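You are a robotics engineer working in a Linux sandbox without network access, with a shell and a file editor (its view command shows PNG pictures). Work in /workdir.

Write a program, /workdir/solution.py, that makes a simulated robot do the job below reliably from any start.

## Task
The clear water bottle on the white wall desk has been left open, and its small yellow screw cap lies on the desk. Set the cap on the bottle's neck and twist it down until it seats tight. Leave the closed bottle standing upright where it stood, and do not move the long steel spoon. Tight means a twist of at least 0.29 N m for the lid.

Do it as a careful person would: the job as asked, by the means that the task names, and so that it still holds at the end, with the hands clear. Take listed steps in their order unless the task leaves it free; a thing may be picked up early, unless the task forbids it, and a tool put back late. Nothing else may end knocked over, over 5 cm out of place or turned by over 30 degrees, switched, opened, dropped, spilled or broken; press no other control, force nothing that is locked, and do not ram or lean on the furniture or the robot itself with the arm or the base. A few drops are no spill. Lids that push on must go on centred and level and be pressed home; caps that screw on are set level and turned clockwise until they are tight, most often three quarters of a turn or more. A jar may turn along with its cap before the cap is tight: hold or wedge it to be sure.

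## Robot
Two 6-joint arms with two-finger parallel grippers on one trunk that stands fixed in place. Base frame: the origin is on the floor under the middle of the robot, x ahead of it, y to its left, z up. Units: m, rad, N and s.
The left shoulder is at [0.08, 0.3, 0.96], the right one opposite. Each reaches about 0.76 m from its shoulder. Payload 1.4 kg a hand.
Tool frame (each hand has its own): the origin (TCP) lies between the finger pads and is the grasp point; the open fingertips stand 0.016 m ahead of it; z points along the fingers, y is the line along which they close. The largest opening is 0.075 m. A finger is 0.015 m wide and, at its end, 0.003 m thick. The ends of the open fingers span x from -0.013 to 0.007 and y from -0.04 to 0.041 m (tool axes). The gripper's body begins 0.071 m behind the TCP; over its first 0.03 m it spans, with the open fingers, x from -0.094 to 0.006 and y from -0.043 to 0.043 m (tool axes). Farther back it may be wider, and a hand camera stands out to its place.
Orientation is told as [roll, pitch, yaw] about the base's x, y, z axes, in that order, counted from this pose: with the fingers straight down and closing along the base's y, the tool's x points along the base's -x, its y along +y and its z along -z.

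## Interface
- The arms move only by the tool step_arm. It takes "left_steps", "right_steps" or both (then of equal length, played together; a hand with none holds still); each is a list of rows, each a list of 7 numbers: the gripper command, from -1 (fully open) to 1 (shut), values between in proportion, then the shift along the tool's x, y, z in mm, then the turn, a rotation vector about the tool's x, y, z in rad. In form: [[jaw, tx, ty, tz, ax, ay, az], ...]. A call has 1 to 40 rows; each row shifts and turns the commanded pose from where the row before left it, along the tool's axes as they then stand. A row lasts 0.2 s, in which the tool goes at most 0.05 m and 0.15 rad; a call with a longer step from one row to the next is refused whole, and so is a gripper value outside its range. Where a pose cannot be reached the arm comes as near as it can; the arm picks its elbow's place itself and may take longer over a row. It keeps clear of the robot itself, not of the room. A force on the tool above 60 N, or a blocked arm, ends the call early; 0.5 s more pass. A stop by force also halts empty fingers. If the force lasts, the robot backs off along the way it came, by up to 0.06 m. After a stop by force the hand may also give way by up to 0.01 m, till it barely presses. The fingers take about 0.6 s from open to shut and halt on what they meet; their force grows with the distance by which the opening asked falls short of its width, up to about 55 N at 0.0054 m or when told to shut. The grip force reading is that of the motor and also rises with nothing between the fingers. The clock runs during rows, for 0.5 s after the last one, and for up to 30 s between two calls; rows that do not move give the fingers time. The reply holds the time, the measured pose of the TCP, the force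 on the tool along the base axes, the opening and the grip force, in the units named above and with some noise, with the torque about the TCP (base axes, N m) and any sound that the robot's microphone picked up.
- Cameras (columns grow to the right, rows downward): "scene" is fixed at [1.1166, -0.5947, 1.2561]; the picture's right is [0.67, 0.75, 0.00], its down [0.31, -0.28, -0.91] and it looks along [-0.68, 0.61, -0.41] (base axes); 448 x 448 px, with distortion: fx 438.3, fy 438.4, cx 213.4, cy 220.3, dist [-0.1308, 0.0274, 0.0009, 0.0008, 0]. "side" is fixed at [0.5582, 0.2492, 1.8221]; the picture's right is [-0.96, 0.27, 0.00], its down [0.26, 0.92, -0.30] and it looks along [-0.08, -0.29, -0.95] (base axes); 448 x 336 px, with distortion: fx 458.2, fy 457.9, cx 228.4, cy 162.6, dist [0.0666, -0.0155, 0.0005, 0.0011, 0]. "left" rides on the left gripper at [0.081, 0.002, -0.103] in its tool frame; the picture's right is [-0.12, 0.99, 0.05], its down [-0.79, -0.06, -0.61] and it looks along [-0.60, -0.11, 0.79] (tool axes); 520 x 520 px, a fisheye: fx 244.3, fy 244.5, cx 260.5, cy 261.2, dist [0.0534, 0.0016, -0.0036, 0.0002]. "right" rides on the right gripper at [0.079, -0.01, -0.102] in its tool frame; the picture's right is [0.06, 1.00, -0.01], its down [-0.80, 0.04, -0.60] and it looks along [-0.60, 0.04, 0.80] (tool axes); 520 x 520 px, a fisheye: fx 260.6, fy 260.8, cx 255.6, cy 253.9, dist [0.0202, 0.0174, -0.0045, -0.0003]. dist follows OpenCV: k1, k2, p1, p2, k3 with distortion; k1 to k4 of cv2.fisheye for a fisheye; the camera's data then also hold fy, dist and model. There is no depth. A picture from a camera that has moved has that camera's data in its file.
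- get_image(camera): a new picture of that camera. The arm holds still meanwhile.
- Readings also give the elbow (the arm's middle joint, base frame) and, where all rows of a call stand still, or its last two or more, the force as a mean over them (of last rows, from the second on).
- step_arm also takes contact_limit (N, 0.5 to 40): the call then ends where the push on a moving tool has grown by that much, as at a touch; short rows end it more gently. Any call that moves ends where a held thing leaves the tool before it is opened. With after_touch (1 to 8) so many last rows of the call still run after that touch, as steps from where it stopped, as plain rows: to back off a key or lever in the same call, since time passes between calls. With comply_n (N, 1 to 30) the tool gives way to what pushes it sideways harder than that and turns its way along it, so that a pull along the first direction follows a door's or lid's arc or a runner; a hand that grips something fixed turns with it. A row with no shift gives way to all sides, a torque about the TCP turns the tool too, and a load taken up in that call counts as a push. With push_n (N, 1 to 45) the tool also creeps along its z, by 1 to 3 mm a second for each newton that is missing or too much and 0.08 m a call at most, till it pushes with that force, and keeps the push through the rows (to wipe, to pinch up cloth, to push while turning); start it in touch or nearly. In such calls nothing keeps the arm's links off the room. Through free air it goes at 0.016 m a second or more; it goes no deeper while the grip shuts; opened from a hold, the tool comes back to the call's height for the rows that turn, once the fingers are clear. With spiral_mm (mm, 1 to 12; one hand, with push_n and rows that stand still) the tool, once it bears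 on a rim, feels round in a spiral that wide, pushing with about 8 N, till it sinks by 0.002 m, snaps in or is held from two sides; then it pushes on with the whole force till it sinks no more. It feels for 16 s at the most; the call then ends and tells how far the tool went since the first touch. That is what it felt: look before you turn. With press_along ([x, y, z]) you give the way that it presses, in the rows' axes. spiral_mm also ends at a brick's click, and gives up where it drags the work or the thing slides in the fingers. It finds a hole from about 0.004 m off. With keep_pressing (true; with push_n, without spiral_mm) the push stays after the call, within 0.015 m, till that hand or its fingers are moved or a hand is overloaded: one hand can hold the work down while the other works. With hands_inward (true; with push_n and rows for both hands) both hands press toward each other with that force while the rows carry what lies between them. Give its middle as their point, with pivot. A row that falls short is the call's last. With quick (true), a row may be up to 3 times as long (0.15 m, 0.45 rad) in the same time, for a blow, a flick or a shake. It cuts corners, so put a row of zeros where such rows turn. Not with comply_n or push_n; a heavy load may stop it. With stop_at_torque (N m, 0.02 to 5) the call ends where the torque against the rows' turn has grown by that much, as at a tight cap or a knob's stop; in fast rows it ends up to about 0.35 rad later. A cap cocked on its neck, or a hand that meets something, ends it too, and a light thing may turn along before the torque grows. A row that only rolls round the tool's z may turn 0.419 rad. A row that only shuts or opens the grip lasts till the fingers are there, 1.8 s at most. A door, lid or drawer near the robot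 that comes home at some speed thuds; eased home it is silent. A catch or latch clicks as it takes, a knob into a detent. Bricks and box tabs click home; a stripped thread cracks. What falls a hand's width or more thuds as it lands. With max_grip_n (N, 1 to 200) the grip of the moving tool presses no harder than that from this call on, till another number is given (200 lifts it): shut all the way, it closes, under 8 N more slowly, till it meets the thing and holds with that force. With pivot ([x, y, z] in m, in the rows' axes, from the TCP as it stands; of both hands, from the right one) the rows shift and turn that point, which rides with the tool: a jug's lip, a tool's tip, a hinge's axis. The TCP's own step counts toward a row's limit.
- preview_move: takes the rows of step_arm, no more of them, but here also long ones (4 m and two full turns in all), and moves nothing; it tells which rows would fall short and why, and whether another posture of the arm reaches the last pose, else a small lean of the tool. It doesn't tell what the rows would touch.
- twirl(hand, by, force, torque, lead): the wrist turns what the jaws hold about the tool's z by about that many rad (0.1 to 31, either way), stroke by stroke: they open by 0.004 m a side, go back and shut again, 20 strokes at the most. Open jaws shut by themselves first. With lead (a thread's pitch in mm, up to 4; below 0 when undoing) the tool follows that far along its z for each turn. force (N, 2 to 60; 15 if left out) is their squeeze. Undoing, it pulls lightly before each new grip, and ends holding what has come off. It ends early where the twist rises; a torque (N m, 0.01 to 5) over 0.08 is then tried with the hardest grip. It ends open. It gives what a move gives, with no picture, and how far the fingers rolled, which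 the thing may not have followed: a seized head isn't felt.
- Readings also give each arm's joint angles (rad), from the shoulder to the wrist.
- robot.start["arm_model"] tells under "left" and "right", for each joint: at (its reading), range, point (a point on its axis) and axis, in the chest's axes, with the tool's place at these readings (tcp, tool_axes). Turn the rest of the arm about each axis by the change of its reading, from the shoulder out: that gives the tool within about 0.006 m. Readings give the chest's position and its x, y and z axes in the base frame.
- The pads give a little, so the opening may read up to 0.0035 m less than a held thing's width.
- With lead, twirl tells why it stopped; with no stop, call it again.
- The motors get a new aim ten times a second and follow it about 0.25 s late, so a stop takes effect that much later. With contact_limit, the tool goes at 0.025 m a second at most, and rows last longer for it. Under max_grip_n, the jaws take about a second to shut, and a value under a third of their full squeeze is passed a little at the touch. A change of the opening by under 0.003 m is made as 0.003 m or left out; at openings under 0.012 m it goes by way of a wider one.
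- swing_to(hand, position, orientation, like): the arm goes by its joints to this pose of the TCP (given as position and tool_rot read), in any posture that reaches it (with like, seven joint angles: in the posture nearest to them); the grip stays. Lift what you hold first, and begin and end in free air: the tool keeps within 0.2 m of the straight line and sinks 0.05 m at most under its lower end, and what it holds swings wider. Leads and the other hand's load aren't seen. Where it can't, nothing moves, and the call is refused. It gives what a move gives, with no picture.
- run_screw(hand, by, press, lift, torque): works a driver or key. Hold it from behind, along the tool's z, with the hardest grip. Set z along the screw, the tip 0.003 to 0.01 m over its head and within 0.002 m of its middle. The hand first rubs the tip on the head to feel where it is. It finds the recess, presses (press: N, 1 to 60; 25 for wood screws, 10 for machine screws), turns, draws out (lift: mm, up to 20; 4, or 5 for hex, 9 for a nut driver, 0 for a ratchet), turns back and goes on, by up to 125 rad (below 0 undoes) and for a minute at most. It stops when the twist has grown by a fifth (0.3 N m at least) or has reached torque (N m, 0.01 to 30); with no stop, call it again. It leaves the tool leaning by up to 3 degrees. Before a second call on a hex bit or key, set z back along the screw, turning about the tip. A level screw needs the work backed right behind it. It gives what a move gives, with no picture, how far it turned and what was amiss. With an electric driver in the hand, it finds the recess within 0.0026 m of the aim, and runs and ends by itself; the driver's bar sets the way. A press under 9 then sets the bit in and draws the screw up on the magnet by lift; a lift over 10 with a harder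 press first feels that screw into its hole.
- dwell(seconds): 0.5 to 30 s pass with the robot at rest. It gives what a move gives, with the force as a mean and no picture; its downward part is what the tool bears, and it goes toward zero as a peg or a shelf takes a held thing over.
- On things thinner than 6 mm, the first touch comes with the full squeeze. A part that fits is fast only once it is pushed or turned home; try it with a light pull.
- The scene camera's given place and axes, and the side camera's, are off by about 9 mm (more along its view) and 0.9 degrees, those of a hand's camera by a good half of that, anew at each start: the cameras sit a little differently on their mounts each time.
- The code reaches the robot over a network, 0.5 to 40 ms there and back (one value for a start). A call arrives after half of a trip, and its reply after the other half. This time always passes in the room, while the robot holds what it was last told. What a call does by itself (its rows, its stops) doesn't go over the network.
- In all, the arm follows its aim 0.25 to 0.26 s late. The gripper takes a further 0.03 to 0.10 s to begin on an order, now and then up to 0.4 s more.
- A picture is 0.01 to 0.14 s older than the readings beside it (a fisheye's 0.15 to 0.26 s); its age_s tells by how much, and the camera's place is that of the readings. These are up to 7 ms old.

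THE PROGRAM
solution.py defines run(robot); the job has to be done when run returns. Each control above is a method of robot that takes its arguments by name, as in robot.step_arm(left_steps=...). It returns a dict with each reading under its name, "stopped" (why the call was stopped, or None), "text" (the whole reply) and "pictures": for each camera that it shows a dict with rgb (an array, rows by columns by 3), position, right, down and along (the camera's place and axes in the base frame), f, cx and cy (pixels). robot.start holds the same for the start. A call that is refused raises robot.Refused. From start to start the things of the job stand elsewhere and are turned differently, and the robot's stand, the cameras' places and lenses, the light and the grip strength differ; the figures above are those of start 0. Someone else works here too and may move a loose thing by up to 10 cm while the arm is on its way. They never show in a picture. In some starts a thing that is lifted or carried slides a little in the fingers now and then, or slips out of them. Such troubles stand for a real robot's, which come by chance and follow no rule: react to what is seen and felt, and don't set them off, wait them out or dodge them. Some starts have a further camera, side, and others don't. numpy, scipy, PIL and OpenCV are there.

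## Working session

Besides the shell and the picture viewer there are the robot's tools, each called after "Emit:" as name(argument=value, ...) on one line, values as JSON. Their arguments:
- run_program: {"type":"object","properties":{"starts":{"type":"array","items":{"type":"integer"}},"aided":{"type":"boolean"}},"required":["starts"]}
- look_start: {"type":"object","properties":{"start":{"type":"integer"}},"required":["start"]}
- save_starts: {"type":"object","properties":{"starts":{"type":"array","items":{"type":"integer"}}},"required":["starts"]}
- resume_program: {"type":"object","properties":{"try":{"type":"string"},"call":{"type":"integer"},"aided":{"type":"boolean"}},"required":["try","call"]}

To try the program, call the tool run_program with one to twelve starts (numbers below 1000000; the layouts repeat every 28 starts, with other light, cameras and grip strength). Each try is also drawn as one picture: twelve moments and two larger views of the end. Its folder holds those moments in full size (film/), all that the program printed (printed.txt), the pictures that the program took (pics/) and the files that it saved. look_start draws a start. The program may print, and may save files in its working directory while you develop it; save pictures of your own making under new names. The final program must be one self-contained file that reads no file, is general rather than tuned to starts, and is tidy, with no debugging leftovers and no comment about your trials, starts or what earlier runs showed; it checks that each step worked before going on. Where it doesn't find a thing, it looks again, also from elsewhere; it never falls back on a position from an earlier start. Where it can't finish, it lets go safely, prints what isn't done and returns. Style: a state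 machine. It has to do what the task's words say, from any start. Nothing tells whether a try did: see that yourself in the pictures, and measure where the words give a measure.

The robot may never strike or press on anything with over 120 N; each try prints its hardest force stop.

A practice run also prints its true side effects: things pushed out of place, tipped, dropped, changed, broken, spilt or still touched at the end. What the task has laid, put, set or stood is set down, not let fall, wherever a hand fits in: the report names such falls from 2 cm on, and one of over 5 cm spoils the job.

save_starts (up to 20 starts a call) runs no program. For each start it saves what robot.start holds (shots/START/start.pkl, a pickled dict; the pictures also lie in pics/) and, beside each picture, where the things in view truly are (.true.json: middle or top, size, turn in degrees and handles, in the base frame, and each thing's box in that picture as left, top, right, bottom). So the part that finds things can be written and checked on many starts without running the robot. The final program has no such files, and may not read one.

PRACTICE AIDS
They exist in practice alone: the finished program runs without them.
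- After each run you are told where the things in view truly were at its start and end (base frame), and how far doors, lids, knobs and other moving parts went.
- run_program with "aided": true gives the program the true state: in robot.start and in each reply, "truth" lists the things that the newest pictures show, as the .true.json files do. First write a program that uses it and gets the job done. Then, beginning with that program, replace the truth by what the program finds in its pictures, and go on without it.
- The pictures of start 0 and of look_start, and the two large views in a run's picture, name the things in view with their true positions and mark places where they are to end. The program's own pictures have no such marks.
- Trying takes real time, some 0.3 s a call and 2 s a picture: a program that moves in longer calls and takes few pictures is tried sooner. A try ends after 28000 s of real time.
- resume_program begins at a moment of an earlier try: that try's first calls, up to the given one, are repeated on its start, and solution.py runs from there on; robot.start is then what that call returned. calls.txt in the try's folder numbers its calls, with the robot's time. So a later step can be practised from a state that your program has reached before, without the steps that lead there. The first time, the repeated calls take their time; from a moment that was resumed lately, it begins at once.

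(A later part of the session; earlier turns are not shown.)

```bash
cd /workdir && cat dev/parts/p0_head* dev/parts/p1_geom* dev/parts/p2_link* dev/parts/p3_camera*
```

```text
from typing import NamedTuple

import cv2
import numpy as np
from scipy import ndimage
from scipy.spatial.transform import Rotation


# ---------------------------------------------------------------- geometry

X, Y, Z = np.eye(3)
UP = Z
TOOL_DOWN = np.diag([-1.0, 1.0, -1.0])
rad = np.radians


def norm(v):
    return np.linalg.norm(v, axis=-1)


def unit(v):
    v = np.asarray(v, float)
    return v / np.maximum(norm(v), 1e-12)[..., None]


def turn(vector):
    return Rotation.from_rotvec(vector).as_matrix()


def spin(axis, angles):
    return turn(np.multiply.outer(angles, axis))


def turn_of(matrix):
    return Rotation.from_matrix(matrix).as_rotvec()


def tipping(axis):
    """The least rotation that takes the base's z to `axis`."""
    cross = np.cross(UP, axis)
    return turn(unit(cross) * np.arctan2(norm(cross), axis[2]))


def level(heading):
    heading = np.asarray(heading, float)
    return np.stack([np.cos(heading), np.sin(heading), 0 * heading], -1)


def attitude(heading, lean):
    """Tool axes whose fingers close level and lean from straight down toward `heading`."""
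    return spin(Z, heading) @ spin(Y, -lean) @ TOOL_DOWN


class Pose(NamedTuple):
    position: np.ndarray
    axes: np.ndarray

    def place(self, local):
        return self.position + np.asarray(local) @ self.axes.T

    def local(self, point):
        return (np.asarray(point) - self.position) @ self.axes

    def shifted(self, by):
        return Pose(self.position + by, self.axes)

    def turned(self, vector, about):
        rotation = turn(vector)
        return Pose(about + rotation @ (self.position - about), rotation @ self.axes)


def pose_holding(point, local, axes):
    """The pose with these axes that has its own point `local` at `point`."""
    return Pose(point - axes @ np.asarray(local), axes)


def rows_between(start, end, step, swing):
    return max(norm(end.position - start.position) / step, norm(turn_of(end.axes @ start.axes.T)) / swing)


def eased(rows):
    """Shares of a way that takes so many rows at full speed, with a gentle start and end."""
    paces = [0.5] + [1.0] * int(np.ceil(max(rows - 1.4, 0))) + [0.6, 0.3] if rows > 0.5 else [1.0]
    return np.cumsum(paces) / np.sum(paces)


def straight_path(start, end, step=0.02, swing=0.08):
    shift, rotation = end.position - start.position, turn_of(end.axes @ start.axes.T)
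    return [Pose(start.position + shift * t, turn(rotation * t) @ start.axes)
            for t in eased(rows_between(start, end, step, swing))]


# -------------------------------------------------------------- kinematics

class Linkage:
    """Closed-form kinematics of one arm.

    A posture is: the heading of the arm's plane, the bends of shoulder, elbow
    and wrist in that plane (upward), the wrist's yaw and the hand's roll.
    """

    def __init__(self, model, chest):
        point, axis = np.array(model["point"]) + chest, np.array(model["axis"])
        at, limits = np.array(model["at"]), np.array(model["range"])
        axes = Rotation.from_matrix(np.array(model["tool_axes"]).T).as_matrix()
        wrist = point[6] + axis[6] * ((point[5] - point[6]) @ axis[6])
        links = np.diff([point[1], point[3], point[4], wrist], axis=0)
        self.base = np.array([*point[0, :2], point[1, 2]])
        self.offset = norm(point[1] - self.base)
        self.lengths = norm(links)
        self.wrist = (wrist - model["tcp"] - chest) @ axes
        rises = np.arctan2(links[:, 2], links @ np.cross(axis[1], UP))
        bends = -np.diff([0.0, *rises])
        self.bend_limits = limits[[1, 3, 4]] + (bends - at[[1, 3, 4]])[:, None]
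        self.yaw_limit = np.ptp(limits[5]) / 2
        self.roll_limit = np.ptp(limits[6]) / 2

    def bearing(self, point):
        return np.arctan2(point[1] - self.base[1], point[0] - self.base[0])

    def distance(self, point):
        return norm((point - self.base)[..., :2])

    def solve(self, pose):
        """The posture for a pose, and the angle it has to spare (below 0: out of reach)."""
        wrist = pose.place(self.wrist)
        heading = self.bearing(wrist)
        out, across = level(heading), level(heading + np.pi / 2)
        finger = pose.axes[:, 2]
        yaw = np.arcsin(np.clip(finger @ across, -1, 1))
        third = np.arctan2(finger[2], finger @ out)
        side = np.cos(yaw) * across - np.sin(yaw) * (np.cos(third) * out + np.sin(third) * UP)
        roll = np.arctan2(-side @ pose.axes[:, 0], side @ pose.axes[:, 1])
        upper, fore, link = self.lengths
        r = self.distance(wrist) - self.offset - link * np.cos(third)
        z = wrist[2] - self.base[2] - link * np.sin(third)
        stretch = (r * r + z * z - upper ** 2 - fore ** 2) / (2 * upper * fore)
        bend = np.arccos(np.clip(stretch, -1, 1))
        first = np.arctan2(z, r) + np.arctan2(fore * np.sin(bend), upper + fore * np.cos(bend))
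        bends = np.array([-first, bend, first - bend - third])
        spare = min((bends - self.bend_limits[:, 0]).min(), (self.bend_limits[:, 1] - bends).min(),
                    self.yaw_limit - abs(yaw), self.roll_limit - abs(roll), 4 * (1 - stretch))
        return np.array([heading, *-bends, yaw, roll]), spare

    def frames(self, postures):
        """The places of elbow, pitch joint and TCP, and the tool's axes."""
        heading, bends, yaw, roll = postures[:, 0], postures[:, 1:4], postures[:, 4], postures[:, 5]
        out, rises = level(heading)[:, None], np.cumsum(bends, 1)[..., None]
        links = self.lengths[:, None] * (np.cos(rises) * out + np.sin(rises) * UP)
        elbow, pitch, wrist = np.moveaxis(self.base + self.offset * out + np.cumsum(links, 1), 1, 0)
        axes = attitude(heading, bends.sum(1) + np.pi / 2) @ spin(X, -yaw) @ spin(Z, -roll)
        return elbow, pitch, wrist - axes @ self.wrist, axes

    def pose(self, posture):
        _, _, position, axes = self.frames(posture[None])
        return Pose(position[0], axes[0])

    def allows(self, postures):
        """Whether postures keep off the joints' ends, with the elbow up."""
        bends = -postures[..., 1:4]
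        inside = (bends > self.bend_limits[:, 0]) & (bends < self.bend_limits[:, 1])
        return (inside.all(-1) & (bends[..., 1] > 0.1) & (np.abs(postures[..., 4]) < 0.8 * self.yaw_limit)
                & (np.abs(postures[..., 5]) < self.roll_limit))


# ---------------------------------------------------------------- pictures

class Picture:
    """A picture with its camera."""

    def __init__(self, data):
        self.rgb = np.asarray(data["rgb"], np.float32)
        self.position = np.array(data["position"], float)
        self.axes = Rotation.from_matrix(np.array([data["right"], data["down"], data["along"]]).T).as_matrix()
        self.focal = np.array([data["f"], data.get("fy", data["f"])])
        self.middle = np.array([data["cx"], data["cy"]])
        self.fisheye = data.get("model") == "fisheye"
        self.dist = np.array(data.get("dist", np.zeros(5)), float)
        red, green, blue = np.moveaxis(self.rgb, -1, 0)
        self.grey = (red + green + blue) / 3
        self.yellow = (red + green) / 2 - blue
        self.green = green - (red + blue) / 2

    def project(self, points):
        x, y, z = np.moveaxis((np.asarray(points) - self.position) @ self.axes, -1, 0)
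        k = self.dist
        if self.fisheye:
            off = np.hypot(x, y) + 1e-12
            angle = np.arctan2(off, z)
            gain = angle * np.polyval([*k[3::-1], 1], np.minimum(angle, 1.5) ** 2) / off
            flat = x * gain, y * gain
        else:
            x, y = x / np.maximum(z, 1e-3), y / np.maximum(z, 1e-3)
            rr = np.minimum(x * x + y * y, 2.0)
            gain = np.polyval([k[4], k[1], k[0], 1], rr)
            flat = (x * gain + 2 * k[2] * x * y + k[3] * (rr + 2 * x * x),
                    y * gain + 2 * k[3] * x * y + k[2] * (rr + 2 * y * y))
        return np.stack(flat, -1) * self.focal + self.middle

    def rays(self, pixels):
        flat = ((np.asarray(pixels, float) - self.middle) / self.focal).reshape(-1, 1, 2)
        undistort = cv2.fisheye.undistortPoints if self.fisheye else cv2.undistortPoints
        flat = undistort(flat, np.eye(3), self.dist).reshape(np.shape(pixels))
        return unit(np.concatenate([flat, np.ones_like(flat[..., :1])], -1)) @ self.axes.T

    def shows(self, pixels, border=2):
        inside = np.all((pixels > border) & (pixels < np.array(self.grey.shape[::-1]) - 1 - border), -1)
        return inside & (norm((pixels - self.middle) / self.focal) < 1.12)

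    def scale(self, point):
        """Pixels per metre at a point."""
        return self.focal[0] / norm(point - self.position)

    def contour(self, points, tangents, inside):
        """Pixels of contour points and the normals there, which point away from `inside`."""
        pixels = self.project(points)
        normals = unit(self.project(points + 1e-4 * tangents) - pixels)[..., ::-1] * [1, -1]
        flip = np.sum(normals * (pixels - self.project(inside)), -1) < 0
        return pixels, np.where(flip[..., None], -normals, normals)


def sample(image, pixels):
    if image.ndim == 3:
        return np.stack([sample(channel, pixels) for channel in np.moveaxis(image, -1, 0)], -1)
    return ndimage.map_coordinates(image, [pixels[..., 1], pixels[..., 0]], order=1, mode="nearest")


def blur(image, sigma):
    return cv2.GaussianBlur(image, (0, 0), sigma)


class Puck(NamedTuple):
    """A short cylinder whose outline can be seen up to `arc` to either side of its front."""
    radius: float
    height: float
    rounding: float = 0.0
    arc: float = np.pi

    def outline(self, eye, middle, axis):
        """Points of the outline and their tangents."""
        sight = eye - middle
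        front = unit(sight - axis * (sight @ axis))
        around = lambda angle: np.cos(angle) * front + np.sin(angle) * np.cross(axis, front)
        outward = around(np.linspace(-self.arc, self.arc, 61)[:, None])
        points, tangents = [], []
        for end, bevel in ((-1, 0.0), (1, self.rounding)):
            seen = outward[(outward @ sight > self.radius) != (end * (sight @ axis) > self.height / 2)]
            edge = (self.radius - bevel) * seen + end * (self.height / 2 - bevel) * axis
            away = unit(np.cross(np.cross(axis, seen), sight - edge))
            points.append(edge + bevel * away * np.sign(np.sum(away * edge, -1))[:, None])
            tangents.append(np.cross(axis, seen))
        graze = np.arccos(min(self.radius / (sight @ front), 1.0))
        rises = np.linspace(-0.35 * self.height, 0.35 * self.height - self.rounding / 2, 6)[:, None]
        for angle in (-graze, graze):
            points.append(self.radius * around(angle) + rises * axis)
            tangents.append(np.tile(axis, (len(rises), 1)))
        return middle + np.concatenate(points), np.concatenate(tangents)


class Fit(NamedTuple):
    point: np.ndarray
    axis: np.ndarray
    share: float        # of the outline that lies on an edge
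    contrast: float     # how fast the picture falls across those edges, per pixel


def seek_puck(picture, image, puck, guess, axis, radius, depths):
    """Where, within `radius` pixels of a guess, a puck fits best: a start for fit_puck."""
    sight = guess - picture.position
    right = unit(np.cross(sight, picture.axes[:, 1]))
    across = np.stack([right, unit(np.cross(sight, right))]) / picture.scale(guess)
    steps = np.arange(-radius, radius + 0.1, max(1.0, radius / 20))
    grid = np.stack(np.meshgrid(steps, steps), -1).reshape(-1, 2)
    best = -np.inf, guess
    for depth in depths:
        middle = picture.position + sight * depth
        pixels, normals = picture.contour(*puck.outline(picture.position, middle, axis), middle)
        middles = middle + depth * grid @ across
        probes = pixels + (picture.project(middles) - picture.project(middle))[:, None]
        fall = sample(image, probes - 1.2 * normals) - sample(image, probes + 1.2 * normals)
        scores = np.tanh(fall / 40).mean(1)
        best = max(best, (scores.max(), middles[scores.argmax()]), key=lambda pair: pair[0])
    return best[1]


def fit_puck(picture, image, puck, guess, axis, reaches, tilt=1e-4, depth=0.02):
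    """Moves a puck until `image` falls across its outline. `tilt` and `depth` tell how freely.

    A colour image falls where it goes from the colour inside to that outside.
    """
    point, given = np.array(guess, float), axis
    ray = unit(point - picture.position)
    stiffness = np.diag(np.array([0.02, 0.02, 0.02, tilt, tilt]) ** -2.0)
    stiffness[:3, :3] += np.outer(ray, ray) / depth ** 2
    for reach in reaches:
        points, tangents = puck.outline(picture.position, point, axis)
        pixels, normals = picture.contour(points, tangents, point)
        steps = np.arange(-reach, reach + 0.01, 0.25)
        probes, across = pixels[:, None] + steps[:, None] * normals[:, None], 0.75 * normals[:, None]
        fall = (sample(image, probes - across) - sample(image, probes + across)) / 1.5
        if image.ndim == 3:
            change = unit(sample(image, pixels - 2.5 * normals) - sample(image, pixels + 2.5 * normals))
            fall = np.sum(fall * change[:, None], -1)
        fall = ndimage.gaussian_filter1d(fall, 1.5, axis=1, mode="nearest")
        best = np.argmax(fall * np.exp(-0.5 * (steps / reach) ** 2), axis=1)
        contrast = fall[np.arange(len(best)), best]
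        peak = np.maximum(fall - 0.8 * contrast[:, None], 0) * (np.abs(steps - steps[best, None]) <= 1) + 1e-9
        offsets = (peak @ steps) / peak.sum(1)
        usable = picture.shows(pixels) & (contrast > 3)
        if usable.sum() < 8:
            return Fit(point, axis, 0.0, 0.0)
        hinges = tipping(axis).T[:2]
        motions = [*np.eye(3), *(np.cross(hinge, points - point) for hinge in hinges)]
        slopes = np.stack([np.sum((picture.project(points + 1e-4 * motion) - pixels) * normals, -1) * 1e4
                           for motion in motions], -1)
        trust = usable * np.minimum(contrast / np.median(contrast[usable]), 1)
        pull = stiffness @ [0, 0, 0, *(hinges @ np.cross(axis, given))]
        change = np.zeros(5)
        for spread in np.array([1.0, 0.5, 0.25, 0.25]) * reach:
            weighted = slopes.T * trust / (1 + ((offsets - slopes @ change) / spread) ** 2) ** 2
            change = np.linalg.solve(weighted @ slopes + stiffness, weighted @ offsets + pull)
        point, axis = point + change[:3], turn(change[3:] @ hinges) @ axis
    good = usable & (np.abs(offsets - slopes @ change) < 0.8)
    return Fit(point, axis, good.mean(), np.median(contrast[good]) if good.any() else 0.0)


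def crossing(sightings):
    """The point that best fits (point, eye) sightings: each is vague along its view, and the last counts most."""
    weights = []
    for (point, eye), across in zip(sightings[::-1], [0.0003] + [0.0012] * len(sightings)):
        along = np.outer(unit(point - eye), unit(point - eye))
        weights.insert(0, (np.eye(3) - along) / across ** 2 + along / 0.004 ** 2)
    return np.linalg.solve(sum(weights), sum(weight @ point for weight, (point, _) in zip(weights, sightings)))


# an open finger's outline as the hand's camera sees it: slanted edge, tip and back (tool axes)
FINGER_OUTLINE = np.array([[-0.0355, 0.038, -0.022], [-0.0086, 0.038, 0.016], [0.005, 0.038, 0.016],
                           [0.005, 0.0402, 0.016], [0.005, 0.0443, -0.008], [0.005, 0.057, -0.04]])


def mount_error(picture, tool):
    """How far the hand's camera sits from where it is said to be (tool axes), told by the open fingers."""
    points, tangents = [], []
    for corners in (FINGER_OUTLINE, FINGER_OUTLINE * [1, -1, 1]):
        for a, b, count in zip(corners, corners[1:], (14, 4, 3, 9, 7)):
            points += [a + (b - a) * (i + 0.5) / count for i in range(count)]
            tangents += [unit(b - a)] * count
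    points = tool.place(points)
    normals = picture.contour(points, np.array(tangents) @ tool.axes.T, tool.position)[1]
    image = np.sqrt(blur(picture.rgb, 0.7) + 4)
    dx, dy = cv2.Sobel(image, cv2.CV_32F, 1, 0), cv2.Sobel(image, cv2.CV_32F, 0, 1)
    products = np.stack([dx * dx, 2 * dx * dy, dy * dy]).mean(-1) / ((dx * dx + dy * dy).mean(-1) + 1e-6) ** 0.75
    weights = normals[:, 0] ** 2, normals[:, 0] * normals[:, 1], normals[:, 1] ** 2
    best = np.zeros(3)
    for reach, count in ((0.014, 29), (0.0012, 9), (0.0004, 7)):
        steps = np.linspace(-reach, reach, count)
        shifts = best + np.stack(np.meshgrid(steps, steps, steps), -1).reshape(-1, 3)
        pixels = picture.project(points - (shifts @ tool.axes.T)[:, None])
        best = shifts[np.argmax(sum(sample(image, pixels) @ weight for image, weight in zip(products, weights)))]
    return best
```

```bash
cd /workdir && cat dev/parts/p4_arm*
```

```text
# -------------------------------------------------------------------- arms

OPENING = 0.075
HEADING, SHOULDER, ELBOW, PITCH = range(4)
# about how far friction lets each joint trail, when it falls and when it rises
TRAIL = rad([[-0.15, -0.68, -0.3, -0.4, -0.2, -0.25], [0.15, 0.55, 0.5, 0.3, 0.2, 0.22]])
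# balls that cover fingers, gripper, wrist and camera: x, y, z (tool axes) and radius
HAND_BALLS = np.array([[-0.003, 0.04, 0.004, 0.014], [-0.003, -0.04, 0.004, 0.014],
                       [-0.015, 0.046, -0.03, 0.022], [-0.015, -0.046, -0.03, 0.022],
                       [-0.035, 0.055, -0.072, 0.034], [-0.035, -0.055, -0.072, 0.034],
                       [-0.044, 0, -0.095, 0.052], [-0.044, 0, -0.166, 0.042], [-0.1, 0, -0.17, 0.042],
                       [0.03, 0, -0.115, 0.018], [0.082, 0, -0.105, 0.024]])
FOREARM = np.linspace(0, 1, 5)
BALL_RADII = np.array([*HAND_BALLS[:, 3], *np.full(len(FOREARM), 0.05)])
CLEARANCE = 0.02


class Trouble(Exception):
    """A step did not work out."""


class Room(NamedTuple):
    """What an arm keeps off: balls, and a floor."""
    middles: np.ndarray
    radii: np.ndarray
    floor: float

    def clearance(self, balls):
        gaps = (norm(balls[..., None, :] - self.middles) - self.radii).min(-1)
        return (np.minimum(gaps, balls[..., 2] - self.floor) - BALL_RADII).min(-1)


class Arm:
    """One arm with its camera.

    Its commands lead each joint by what friction makes it trail, and its poses
    are the readings turned by `skew`, so that upright things are seen upright.
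    """

    def __init__(self, robot, name):
        self.robot, self.name = robot, name
        self.link = Linkage(robot.start["arm_model"][name], np.array(robot.start["chest position"]))
        self.side = np.sign(self.link.base[1])
        self.skew = np.eye(3)
        self.read(robot.start)
        self.command = self.reading
        self.jaw = -1.0
        self.leads = TRAIL.copy()
        self.rising = np.ones(6, int)
        picture = Picture(robot.start["pictures"][name])
        self.camera = Pose(self.reading.local(picture.position), self.reading.axes.T @ picture.axes)
        self.mounts = [mount_error(picture, self.reading)]

    def read(self, reply):
        value = lambda key: np.array(reply[f"{self.name}_{key}"], float)
        axes = Rotation.from_euler("xyz", value("tool_rot")).as_matrix() @ TOOL_DOWN
        self.reading = Pose(value("position"), axes)
        self.force, self.moment = value("contact_force"), value("moment")
        self.width = float(value("width"))

    @property
    def pose(self):
        return Pose(self.reading.position, self.skew @ self.reading.axes)

    @property
    def lens(self):
        """Where the camera truly sits in the hand."""
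        return self.camera.position + np.median(self.mounts, axis=0)

    @property
    def posture(self):
        return self.link.solve(self.reading)[0]

    def solve(self, pose):
        return self.link.solve(Pose(pose.position, self.skew.T @ pose.axes))

    def reaches(self, *poses):
        return all(self.solve(pose)[1] > 0.12 for pose in poses)

    def balls(self, postures):
        elbow, pitch, position, axes = self.link.frames(np.reshape(postures, (-1, 6)))
        hand = position[:, None] + HAND_BALLS[:, :3] @ (self.skew @ axes).transpose(0, 2, 1)
        forearm = pitch[:, None] + FOREARM[:, None] * (elbow - pitch)[:, None]
        return np.concatenate([hand, forearm], 1).reshape(*np.shape(postures)[:-1], -1, 3)

    def look(self):
        """A picture of the hand's camera, which also tells where the tool has come to."""
        picture = Picture(self.robot.get_image(camera=self.name)["pictures"][self.name])
        self.reading = pose_holding(picture.position, self.camera.position, picture.axes @ self.camera.axes.T)
        if len(self.mounts) < 3 and self.jaw == -1:
            self.mounts.append(mount_error(picture, self.reading))
        picture.position = self.pose.place(self.lens)
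        picture.axes = self.skew @ picture.axes
        return picture

    def level_by(self, axis):
        """Takes an axis in the last picture for upright. Gives what becomes of that picture's points."""
        rotation, about = tipping(axis).T, self.reading.position
        self.skew = rotation @ self.skew
        return lambda point: about + rotation @ (point - about)

    def send(self, commands, rest=0, **options):
        """Runs through commanded poses, a row for each, and rests for some rows."""
        poses = [self.command, *commands]
        rows = [[self.jaw, *(1000 * a.local(b.position)).tolist(), *turn_of(a.axes.T @ b.axes).tolist()]
                for a, b in zip(poses, poses[1:])]
        rows += [[self.jaw, 0, 0, 0, 0, 0, 0]] * rest
        for first in range(0, len(rows), 40):
            try:
                reply = self.robot.step_arm(**{f"{self.name}_steps": rows[first:first + 40]}, **options)
            except self.robot.Refused as refusal:
                raise Trouble(f"a move of the {self.name} arm was refused: {refusal}")
            self.read(reply)
            if reply["stopped"] or "out of reach" in reply["text"]:
                self.command = self.reading
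                raise Trouble(f"the {self.name} arm was stopped: {reply['stopped'] or 'out of reach'}")
            self.command = poses[min(first + 40, len(commands))]

    def drive(self, postures, rest=2, free=True):
        """Takes the joints along a way. After a move through free air it learns how far they trail."""
        joints = np.arange(6)
        before = reached = self.posture
        command = self.link.solve(self.command)[0]
        moved, rising, commands = np.zeros(6, bool), self.rising, []
        for posture in postures:
            moving = np.abs(posture - reached) > rad(0.05)
            rising = np.where(moving, posture > reached, rising)
            reached = np.where(moving, posture, reached)
            command = np.where(moving, posture + self.leads[rising, joints], command)
            moved |= moving
            commands.append(self.link.pose(command))
        self.send(commands, rest)
        if free:
            stuck = np.abs(self.posture - before) < rad(0.1)
            self.leads[rising, joints] += moved * np.where(stuck, 1.0, 0.5) * (reached - self.posture)
            self.leads = np.clip(self.leads, TRAIL - rad(0.7), TRAIL + rad(0.7))
        self.rising = rising

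    def follow(self, path, **options):
        postures, spares = zip(*map(self.solve, path))
        if min(spares) < 0:
            raise Trouble(f"the {self.name} arm cannot reach {path[-1].position.round(2)}")
        self.drive(postures, **options)

    def move(self, target, step=0.012, **options):
        self.follow(straight_path(self.pose, target, step), **options)

    def nudge(self, local, shift, joints, **options):
        """Shifts the hand's point `local` a little by few joints: friction holds the others exactly still."""
        start, turns = self.posture, np.eye(6)[joints]
        place = lambda posture: self.link.pose(posture).place(local)
        slopes = np.array([place(start + 1e-4 * one) - place(start) for one in turns]) * 1e4
        counted = ~np.isnan(shift)
        change = np.linalg.lstsq(slopes.T[counted], shift[counted], rcond=0.1)[0] @ turns
        self.drive([start + share * change for share in eased(norm(shift[counted]) / 0.004)], **options)

    def swing(self, target, room):
        """Goes by the joints, which stays within reach, and round what is in the way."""
        start, (end, spare) = self.posture, self.solve(target)
        if spare < 0:
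            raise Trouble(f"the {self.name} arm cannot reach {target.position.round(2)}")
        bulges = np.random.default_rng(0).normal(size=(400, 6)) * np.linspace(0, 0.6, 400)[:, None]
        shares = np.linspace(0, 1, 25)[:, None]
        ways = start + shares * (end - start) + np.sin(np.pi * shares) * bulges[:, None]
        balls = self.balls(ways)
        gaps, lengths = room.clearance(balls), norm(np.diff(balls, axis=1)).max(-1)
        wanted = np.minimum(0.06, np.minimum(gaps[0, 0] + 0.3 * shares, gaps[0, -1] + 0.3 * (1 - shares)))[:, 0]
        costs = lengths.sum(1) + 20 * np.maximum(wanted - gaps, 0).max(1)
        usable = (gaps.min(1) > min(CLEARANCE, gaps[0, 0], gaps[0, -1]) - 0.005) & self.link.allows(ways).all(1)
        if not usable.any():
            raise Trouble(f"the {self.name} arm finds no clear way to {target.position.round(2)}")
        best = np.argmin(np.where(usable, costs, np.inf))
        rows = np.cumsum([0, *np.maximum(lengths[best] / 0.025, np.abs(np.diff(ways[best], axis=0)).sum(1) / 0.11)])
        shares = np.interp(eased(rows[-1]) * rows[-1], rows, shares[:, 0])[:, None]
        self.drive(start + shares * (end - start) + np.sin(np.pi * shares) * bulges[best])

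    def relax(self):
        """Stops pressing on what the hand touches."""
        self.send([self.link.pose(self.posture + self.leads.mean(0))], rest=1)

    def open(self, width=OPENING):
        self.jaw = 1 - 2 * width / OPENING
        self.send([], rest=3)

    def shut(self, force):
        self.jaw = 1.0
        self.send([], rest=2, max_grip_n=force)
```

```bash
cd /workdir && cat dev/parts/p5_things* dev/parts/p6_find*
```

```text
# ------------------------------------------------------- the bottle and cap

CAP = Puck(0.0155, 0.013, rounding=0.003)
RING = Puck(0.016, 0.0045, arc=rad(115))    # the yellow band left on the neck
BODY_RADIUS = 0.032
# heights along the bottle, from the middle of the ring
MOUTH, WATER, LABEL_TOP, LABEL_FOOT, FOOT = 0.013, -0.070, -0.090, -0.140, -0.1985
WATER_RADIUS = 0.031


DEPTHS = 0.85, 0.92, 1.0, 1.08, 1.16


def fit_cap(picture, guess, axis=UP, radius=25):
    start = seek_puck(picture, picture.yellow, CAP, guess, axis, radius, DEPTHS if radius > 10 else (1.0,))
    rough = fit_puck(picture, picture.yellow, CAP, start, axis, (4, 3))
    return fit_puck(picture, picture.rgb, CAP, rough.point, axis, (3, 2, 2), tilt=rad(8))


def fit_ring(picture, guess, axis=UP, radius=25, cap=None):
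    """The ring near a guess. Close under a cap only its lower edge shows, which doesn't tell how far it is."""
    image, covered = picture.yellow, False
    if cap is not None:
        pixels, normals = picture.contour(*CAP.outline(picture.position, cap.point, cap.axis), cap.point)
        image = cv2.fillConvexPoly(image.copy(), cv2.convexHull(np.rint(pixels + 1.5 * normals).astype(np.int32)), 0)
        covered = (cap.point - guess) @ axis < MOUTH + 0.009
    start = seek_puck(picture, image, RING, guess, axis, radius, (1.0,) if covered else DEPTHS)
    return fit_puck(picture, image, RING._replace(arc=rad(80)) if covered else RING, start, axis, (3, 3, 2, 2),
                    depth=1e-5 if covered else 0.02)


def label_match(picture, rings, axis, tilts):
    """For each place of the ring and tilt of the bottle: how well label and water match, up to 1."""
    sight = picture.position - rings.mean(0)
    front = unit(sight - axis * (sight @ axis))
    side = np.cross(axis, front)
    graze = np.arccos(min(BODY_RADIUS / (sight @ front), 0.9))
    rotations = turn(tilts).transpose(0, 2, 1)

    def fall(image, points, tangents, inside):
        points, tangents, inside = (np.atleast_2d(v) @ rotations for v in (points, tangents, inside))
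        pixels, normals = picture.contour(rings[:, None] + points, tangents, rings[:, None] + inside)
        return picture.shows(pixels) * (sample(image, pixels - normals) - sample(image, pixels + normals))

    def circle(height, radius, arc, inward):
        angles = np.linspace(-arc, arc, 15)[:, None]
        outward = np.cos(angles) * front + np.sin(angles) * side
        points = radius * outward + height * axis
        return points, np.cross(axis, outward), points + 0.005 * inward * axis if inward else height * axis

    spine = np.tile(np.linspace(LABEL_TOP, LABEL_FOOT, 8), 2)[:, None] * axis
    flank = BODY_RADIUS * (np.cos(graze) * front + np.repeat([[-1], [1]], 8, 0) * np.sin(graze) * side)
    marks = [fall(picture.grey, *circle(LABEL_TOP, BODY_RADIUS, 0.9 * graze, -1)) / 40,
             fall(picture.green, *circle(LABEL_FOOT, BODY_RADIUS, 0.9 * graze, 1)) / 12,
             np.abs(fall(picture.grey, spine + flank, np.tile(axis, (16, 1)), spine)) / 40]
    if sight @ axis > WATER + 0.05:
        marks.append(-fall(picture.grey, *circle(WATER, WATER_RADIUS, 1.2 * graze, 0)) / 40)
    return np.mean([np.tanh(mark).mean(1) for mark in marks], axis=0)


class Bottle(NamedTuple):
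    ring: np.ndarray
    axis: np.ndarray
    match: float = 0.0

    def at(self, height):
        return self.ring + height * self.axis


def fit_label(picture, ring, axis=UP, span=rad(9)):
    """The bottle that hangs on a ring seen at about this place."""
    ray, distance = unit(ring - picture.position), norm(ring - picture.position)
    doubt = distance ** 2 * (0.06 if ray @ axis < -0.2 else 0.25)
    toward = unit(np.cross(ray, axis))
    directions = np.stack([toward, np.cross(axis, toward)])
    depth, tilt, reach = 0.0, np.zeros(3), np.array([span, span, 2.4 * doubt])
    for counts in np.array([[9, 9, 3], [3, 3, 2], [2, 2, 2], [2, 2, 2]]):
        grid = np.stack(np.meshgrid(*(np.linspace(-1, 1, 2 * n + 1) for n in counts)), -1).reshape(-1, 3) * reach
        tilts, depths = tilt + grid[:, :2] @ directions, depth + grid[:, 2]
        match = label_match(picture, ring + depths[:, None] * ray, axis, tilts)
        best = np.argmax(match - 0.02 * (depths / doubt) ** 2 - 0.05 * (norm(tilts) / rad(9)) ** 2)
        tilt, depth, reach = tilts[best], depths[best], 1.2 * reach / counts
    return Bottle(ring + depth * ray, turn(tilt) @ axis, match[best])


def fit_body(picture, bottle, span=0.012):
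    """The bottle by its label alone, for when the ring is hidden or near."""
    middle = (LABEL_TOP + LABEL_FOOT) / 2
    ray = unit(bottle.at(middle) - picture.position)
    side = unit(np.cross(ray, bottle.axis))
    down, ahead = np.cross(ray, side), np.cross(bottle.axis, side)
    state, reach = np.zeros(5), np.array([span, span, span, rad(4), rad(4)])
    for counts in np.array([[8, 8, 2, 1, 0], [2, 2, 2, 2, 0], [2, 2, 2, 1, 1], [1, 1, 1, 1, 1], [1, 1, 1, 1, 1]]):
        steps = (np.arange(-n, n + 1) / max(n, 1) for n in counts)
        states = state + np.stack(np.meshgrid(*steps), -1).reshape(-1, 5) * reach
        tilts = states[:, 3:] @ [ahead, side]
        rings = bottle.at(middle) + states[:, :3] @ [side, down, ray] - middle * (turn(tilts) @ bottle.axis)
        match = label_match(picture, rings, bottle.axis, tilts)
        best = np.argmax(match - 0.01 * np.sum((states / [span, span, span, rad(4), rad(2)]) ** 2, -1))
        state, reach = states[best], np.where(counts > 0, reach / np.maximum(counts, 1.7), reach)
    return Bottle(rings[best], turn(tilts[best]) @ bottle.axis, match[best])


# ------------------------------------------------------------ finding things

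WORKING_HEIGHTS = 0.8, 1.1      # where the arms can work on a neck
CELL = 0.005
CELLS = np.stack(np.meshgrid(*[np.arange(-70, 71) * CELL] * 2, [0.0], indexing="ij"), -1)[:, :, 0]


def yellow_rays(picture, count):
    """Toward the spots that stand out most in yellow."""
    tint = picture.yellow / (blur(picture.grey, 1.5) + 60)
    lift = np.max([blur(tint, size) - blur(tint, 2.5 * size) for size in (1.5, 3, 6, 12)], axis=0)
    rows, columns = np.nonzero((lift == ndimage.maximum_filter(lift, 9)) & (lift > 0.03))
    pixels = np.stack([columns, rows], -1)[np.argsort(-lift[rows, columns])].astype(float)
    pixels = pixels[picture.shows(pixels)][:count]
    return picture.rays(pixels) if len(pixels) else []


def fit_bottle(picture, guess, reach=0.02):
    """The open bottle whose ring lies within `reach` of a guess."""
    bottle = fit_label(picture, fit_ring(picture, guess, radius=reach * picture.scale(guess)).point)
    ring = fit_puck(picture, picture.yellow, RING, bottle.ring, bottle.axis, (2, 2), depth=0.001)
    bottle = fit_label(picture, ring.point)
    return bottle._replace(match=bottle.match * min(1.0, ring.share / 0.8))


def find_bottle(picture):
    """The bottle anywhere in a picture, or None."""
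    steps = np.linspace(-rad(8), rad(8), 7)
    tilts = np.array([[a, b, 0] for a in steps for b in steps])
    guesses = []
    for ray in yellow_rays(picture, 18):
        rings = picture.position + np.geomspace(0.1, 0.9, 45)[:, None] * ray
        rings = np.repeat(rings[(rings[:, 2] > WORKING_HEIGHTS[0]) & (rings[:, 2] < WORKING_HEIGHTS[1])], len(tilts), 0)
        if len(rings):
            match = label_match(picture, rings, UP, np.resize(tilts, rings.shape))
            guesses.append((match.max(), rings[match.argmax()]))
    guesses.sort(key=lambda guess: -guess[0])
    bottles = [fit_bottle(picture, ring) for _, ring in guesses[:5]]
    return max((bottle for bottle in bottles if bottle.match > 0.5), key=lambda bottle: bottle.match, default=None)


def find_cap(picture, bottle):
    """The middle of the cap, which lies on the desk beside the bottle, or None."""
    foot, axis = bottle.at(FOOT), bottle.axis
    best, found = 0.0, None
    for ray in yellow_rays(picture, 8):
        distance = ((foot - picture.position) @ axis + CAP.height / 2) / min(ray @ axis, -1e-3)
        guess = picture.position + distance * ray
        if distance > 0 and norm(guess - foot) < 0.5 and norm(np.cross(bottle.ring - guess, ray)) > 0.025:
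            cap = fit_cap(picture, guess, axis, 12)
            fits = abs(np.log(norm(cap.point - picture.position) / distance)) < 0.2
            inside = sample(blur(picture.yellow / (picture.grey + 60), 1.0), picture.project(cap.point)[None])[0]
            if fits and cap.share > 0.7 and inside > 0.4 and cap.share * inside > best:
                ray = unit(cap.point - picture.position)
                best, found = cap.share * inside, picture.position + distance * ray
    return found


def bare_desk(picture, bottle, cap):
    """Which of the CELLS round the bottle's foot show bare desk."""
    foot = bottle.at(FOOT)
    points = foot + CELLS @ tipping(bottle.axis).T
    pixels = picture.project(points)
    colours = sample(np.log(blur(picture.rgb, 1.2) + 20), pixels)
    changes = norm(np.concatenate(np.gradient(colours, axis=(0, 1)), -1))
    spine = picture.project(bottle.at(np.linspace(FOOT, MOUTH, 20)[:, None]))
    hidden = norm(pixels[:, :, None] - spine).min(-1) < 1.2 * BODY_RADIUS * picture.scale(bottle.at(LABEL_TOP))
    plain = ndimage.binary_opening(picture.shows(pixels) & ~hidden & (changes < 0.08), iterations=3)
    patches = ndimage.label(plain)[0]
    beside = np.bincount(patches[plain & (norm(CELLS) < 0.08)], minlength=1)
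    bare = np.isin(patches, np.flatnonzero(beside > 30)) | (norm(CELLS) < 0.05)
    return bare if cap is None else bare | (norm(points - cap) < 0.045)
```

```bash
cd /workdir && cat dev/parts/p7_plan*; cat dev/logwrap.py dev/lib.py
```

```text
# ----------------------------------------------------------------- planning

CAP_LEANS = rad([38, 34, 42, 30, 26, 45, 48])
STANDOFF = 0.09                             # where the hand waits before the cap
NECK_GRIP, NECK_HEIGHT = np.array([-0.002, 0, 0.008]), 0.004
HOLD_LEAN, HOLD_HEIGHT = rad(76), -0.108
WATCH_LEAN, WATCH_GAP = rad(66), 0.125
LIFT = 0.02
BOTTLE_HEIGHTS = np.linspace(FOOT, 0.015, 15)
BOTTLE_RADII = np.interp(BOTTLE_HEIGHTS, [WATER, -0.01], [BODY_RADIUS + 0.002, RING.radius + 0.002])


def cap_grip(lean, above=0.002):
    """The place of the cap's middle in the hand when the fingertips end so far above its lower rim."""
    return np.array([0.005, 0, 0.016]) + attitude(0, lean).T @ [0.001, 0, CAP.height / 2 - above]


def room_round(ring):
    return Room(ring + BOTTLE_HEIGHTS[:, None] * UP, BOTTLE_RADII, ring[2] + FOOT)


def headings(near, far, ring):
    """The turning hand's headings beside the holding one: at a stroke's start, when it seats, at the end."""
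    return np.sort(far.link.bearing(ring) - near.side * rad([58, 88, 112]))[::-1]


def workable(near, far, ring, lean):
    """Whether one hand can hold a bottle that stands here and the other turn its cap."""
    first, middle, last = headings(near, far, ring)
    bearing = far.link.bearing(ring)
    beyond = ring + 0.006 * level(near.link.bearing(ring))
    turning = [pose_holding(beyond + height * UP, cap_grip(lean) + gap * Z, attitude(heading, lean))
               for heading, height, gap in ((last, 0.018, 0), (first, 0.018, 0), (middle, 0.04, 0),
                                            (middle, 0.04, 0.05))]
    holding = Pose(ring + HOLD_HEIGHT * UP + 0.018 * level(bearing), attitude(bearing, HOLD_LEAN))
    return far.reaches(holding) and near.reaches(*turning)


def cap_approaches(arm, cap):
    """Headings and leans with which the arm gets to the cap, the handiest first, and the room that they take."""
    for swerve in rad([0, -12, 12, -24, 24, -36, 36, -48, 48]):
        for lean in CAP_LEANS:
            heading = arm.link.bearing(cap) + swerve
            poses = [pose_holding(cap, cap_grip(lean) + gap * Z, attitude(heading, lean))
                     for gap in np.linspace(0, STANDOFF, 4)]
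            camera_clear = poses[0].place(arm.lens)[2] > cap[2] + 0.016
            if camera_clear and arm.reaches(*poses, poses[0].shifted(0.008 * level(arm.link.bearing(cap)))):
                yield heading, lean, arm.balls([arm.solve(pose)[0] for pose in poses])


def plan_work(near, far, ring, cap, bare):
    """The nearest place for the bottle that lets the work be done, and the heading and lean for the cap."""
    approaches = list(cap_approaches(near, cap))
    free = ndimage.distance_transform_edt(np.pad(ndimage.binary_closing(bare, iterations=2), 1))[1:-1, 1:-1] * CELL
    offsets = CELLS[::2, ::2][((free > 0.065) & (norm(CELLS) > 0.03))[::2, ::2]]
    for offset in [np.zeros(3), *offsets[np.argsort(norm(offsets))]]:
        moved = offset.any()
        way = np.linspace(0, 1, 20)[:, None] * offset
        to_cap = norm((ring + way - cap)[:, :2])
        if to_cap.min() < min(0.065, to_cap[0]):
            continue
        if ndimage.map_coordinates(free, (way[:, :2] - CELLS[0, 0, :2]).T / CELL, order=0).min() < 0.02 and moved:
            continue
        room = room_round(ring + offset)._replace(floor=0.0)
        slack = 0.015 * moved
        leans = {}
        for heading, lean, balls in approaches:
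            if room.clearance(balls).min() > CLEARANCE + slack:
                if lean not in leans:
                    leans[lean] = workable(near, far, ring + offset + slack * X, lean)
                if leans[lean]:
                    return ring + offset, heading, lean
    raise Trouble("there is no place where both hands can work on the bottle")


def least_lean(arm, poses_at, least):
    """The smallest lean with which the arm reaches all of `poses_at(lean)`."""
    for lean in np.arange(least, rad(80), rad(2)):
        if arm.reaches(*poses_at(lean)):
            return lean
    raise Trouble(f"the bottle is out of the {arm.name} arm's reach")


import pickle as _pk
class Spy:
    """Dev only: logs every call."""
    def __init__(s, robot):
        s._r = robot; s.start = robot.start; s.Refused = robot.Refused; s.log = []; s.tag = ''
    def __getattr__(s, name):
        f = getattr(s._r, name)
        def call(**kw):
            rep = f(**kw); s.log.append((s.tag, name, kw, rep)); return rep
        return call
    def save(s):
        _pk.dump((s.start, s.log), open('log.pkl', 'wb'))
    def truth(s):
        T = {t['name']: t for t in s.start.get('truth', [])}
        for _, _, _, rep in s.log:
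            T.update({t['name']: t for t in rep.get('truth', [])})
        return T
def mm(v): return np.round(np.asarray(v)*1000,1).tolist()
def dg(v): return np.round(np.degrees(v),1).tolist()
def D(*a):
    with open('trace.txt','a') as f: print(*a,file=f)
def truth_line(robot):
    T=robot.truth()
    if 'lid' not in T or 'water bottle' not in T: return ''
    l,b=T['lid'],T['water bottle']; d=np.array(l['centre'])-b['centre']
    return 'T: b%s t%s y%s | lid%s t%s y%s'%(mm(b['centre']),b.get('tilt'),b.get('yaw'),mm(d-[0,0,0.0925]),l.get('tilt'),l.get('yaw'))
from util import *
import glob
for _f in sorted(glob.glob('/workdir/dev/parts/p*.py')): exec(compile(open(_f).read(),_f,'exec'))
def draw(P,pts,im,k,col=(0,0,255)):
    for u in P.project(pts).reshape(-1,3-1): cv2.circle(im,tuple(np.round((u+.5)*k-.5).astype(int)),1,col,-1)
def big(P,k): return cv2.resize(P.rgb[...,::-1].astype(np.uint8),None,fx=k,fy=k,interpolation=cv2.INTER_CUBIC)
def crop(im,c,w,h,flip=True):
    im=cv2.copyMakeBorder(im,h,h,w,w,0); x,y=np.clip(np.round(c).astype(int),0,[im.shape[1]-2*w,im.shape[0]-2*h])
    o=im[y+h-h//2:y+h+h//2,x+w-w//2:x+w+w//2]
    return np.ascontiguousarray(o[::-1,::-1] if flip else o)
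def toolpose(rep,h): return Pose(np.array(rep[h+'_position']),Rotation.from_euler('xyz',rep[h+'_tool_rot']).as_matrix()@TOOL_DOWN)
def calibrated(log):
    """yields tag,cam,Picture(calibrated),tool pose,reply"""
    start=log[0]; cal={}
    for tag,c,p,last,rep in pics(log):
        if c not in('left','right'): yield tag,c,Picture(p),None,rep; continue
        if c not in cal:
            P0=Picture(start['pictures'][c]); T0=toolpose(start,c); cal[c]=(P0,T0,mount_error(P0,T0))
        P0,T0,m=cal[c]
        P=Picture(p); T=pose_holding(P.position,T0.local(P0.position),P.axes@P0.axes.T@T0.axes); P.position+=T.axes@m
        yield tag,c,P,T,rep
def true0(log,name):
    for x in log[0].get('truth',[]):
        if x['name']==name: return np.array(x['centre'])
np.set_printoptions(suppress=True,linewidth=200)
def mm(v): return np.round(np.asarray(v)*1000,1).tolist()
def dg(v): return np.round(np.degrees(v),1).tolist()
def truth0(log,name):
    for rep in [log[0]]+[x[3] for x in log[1]]:
        for x in rep.get('truth',[]):
            if x['name']==name: return np.array(x['centre'])
def bottle_pts(b):
    a=np.linspace(0,2*np.pi,24)[:,None]; e=tipping(b.axis).T
    c=np.cos(a)*e[0]+np.sin(a)*e[1]
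    return np.concatenate([b.at(h)+r*c for h,r in ((0,0.016),(WATER,0.031),(LABEL_TOP,0.032),(LABEL_FOOT,0.032),(FOOT,0.032))])
```

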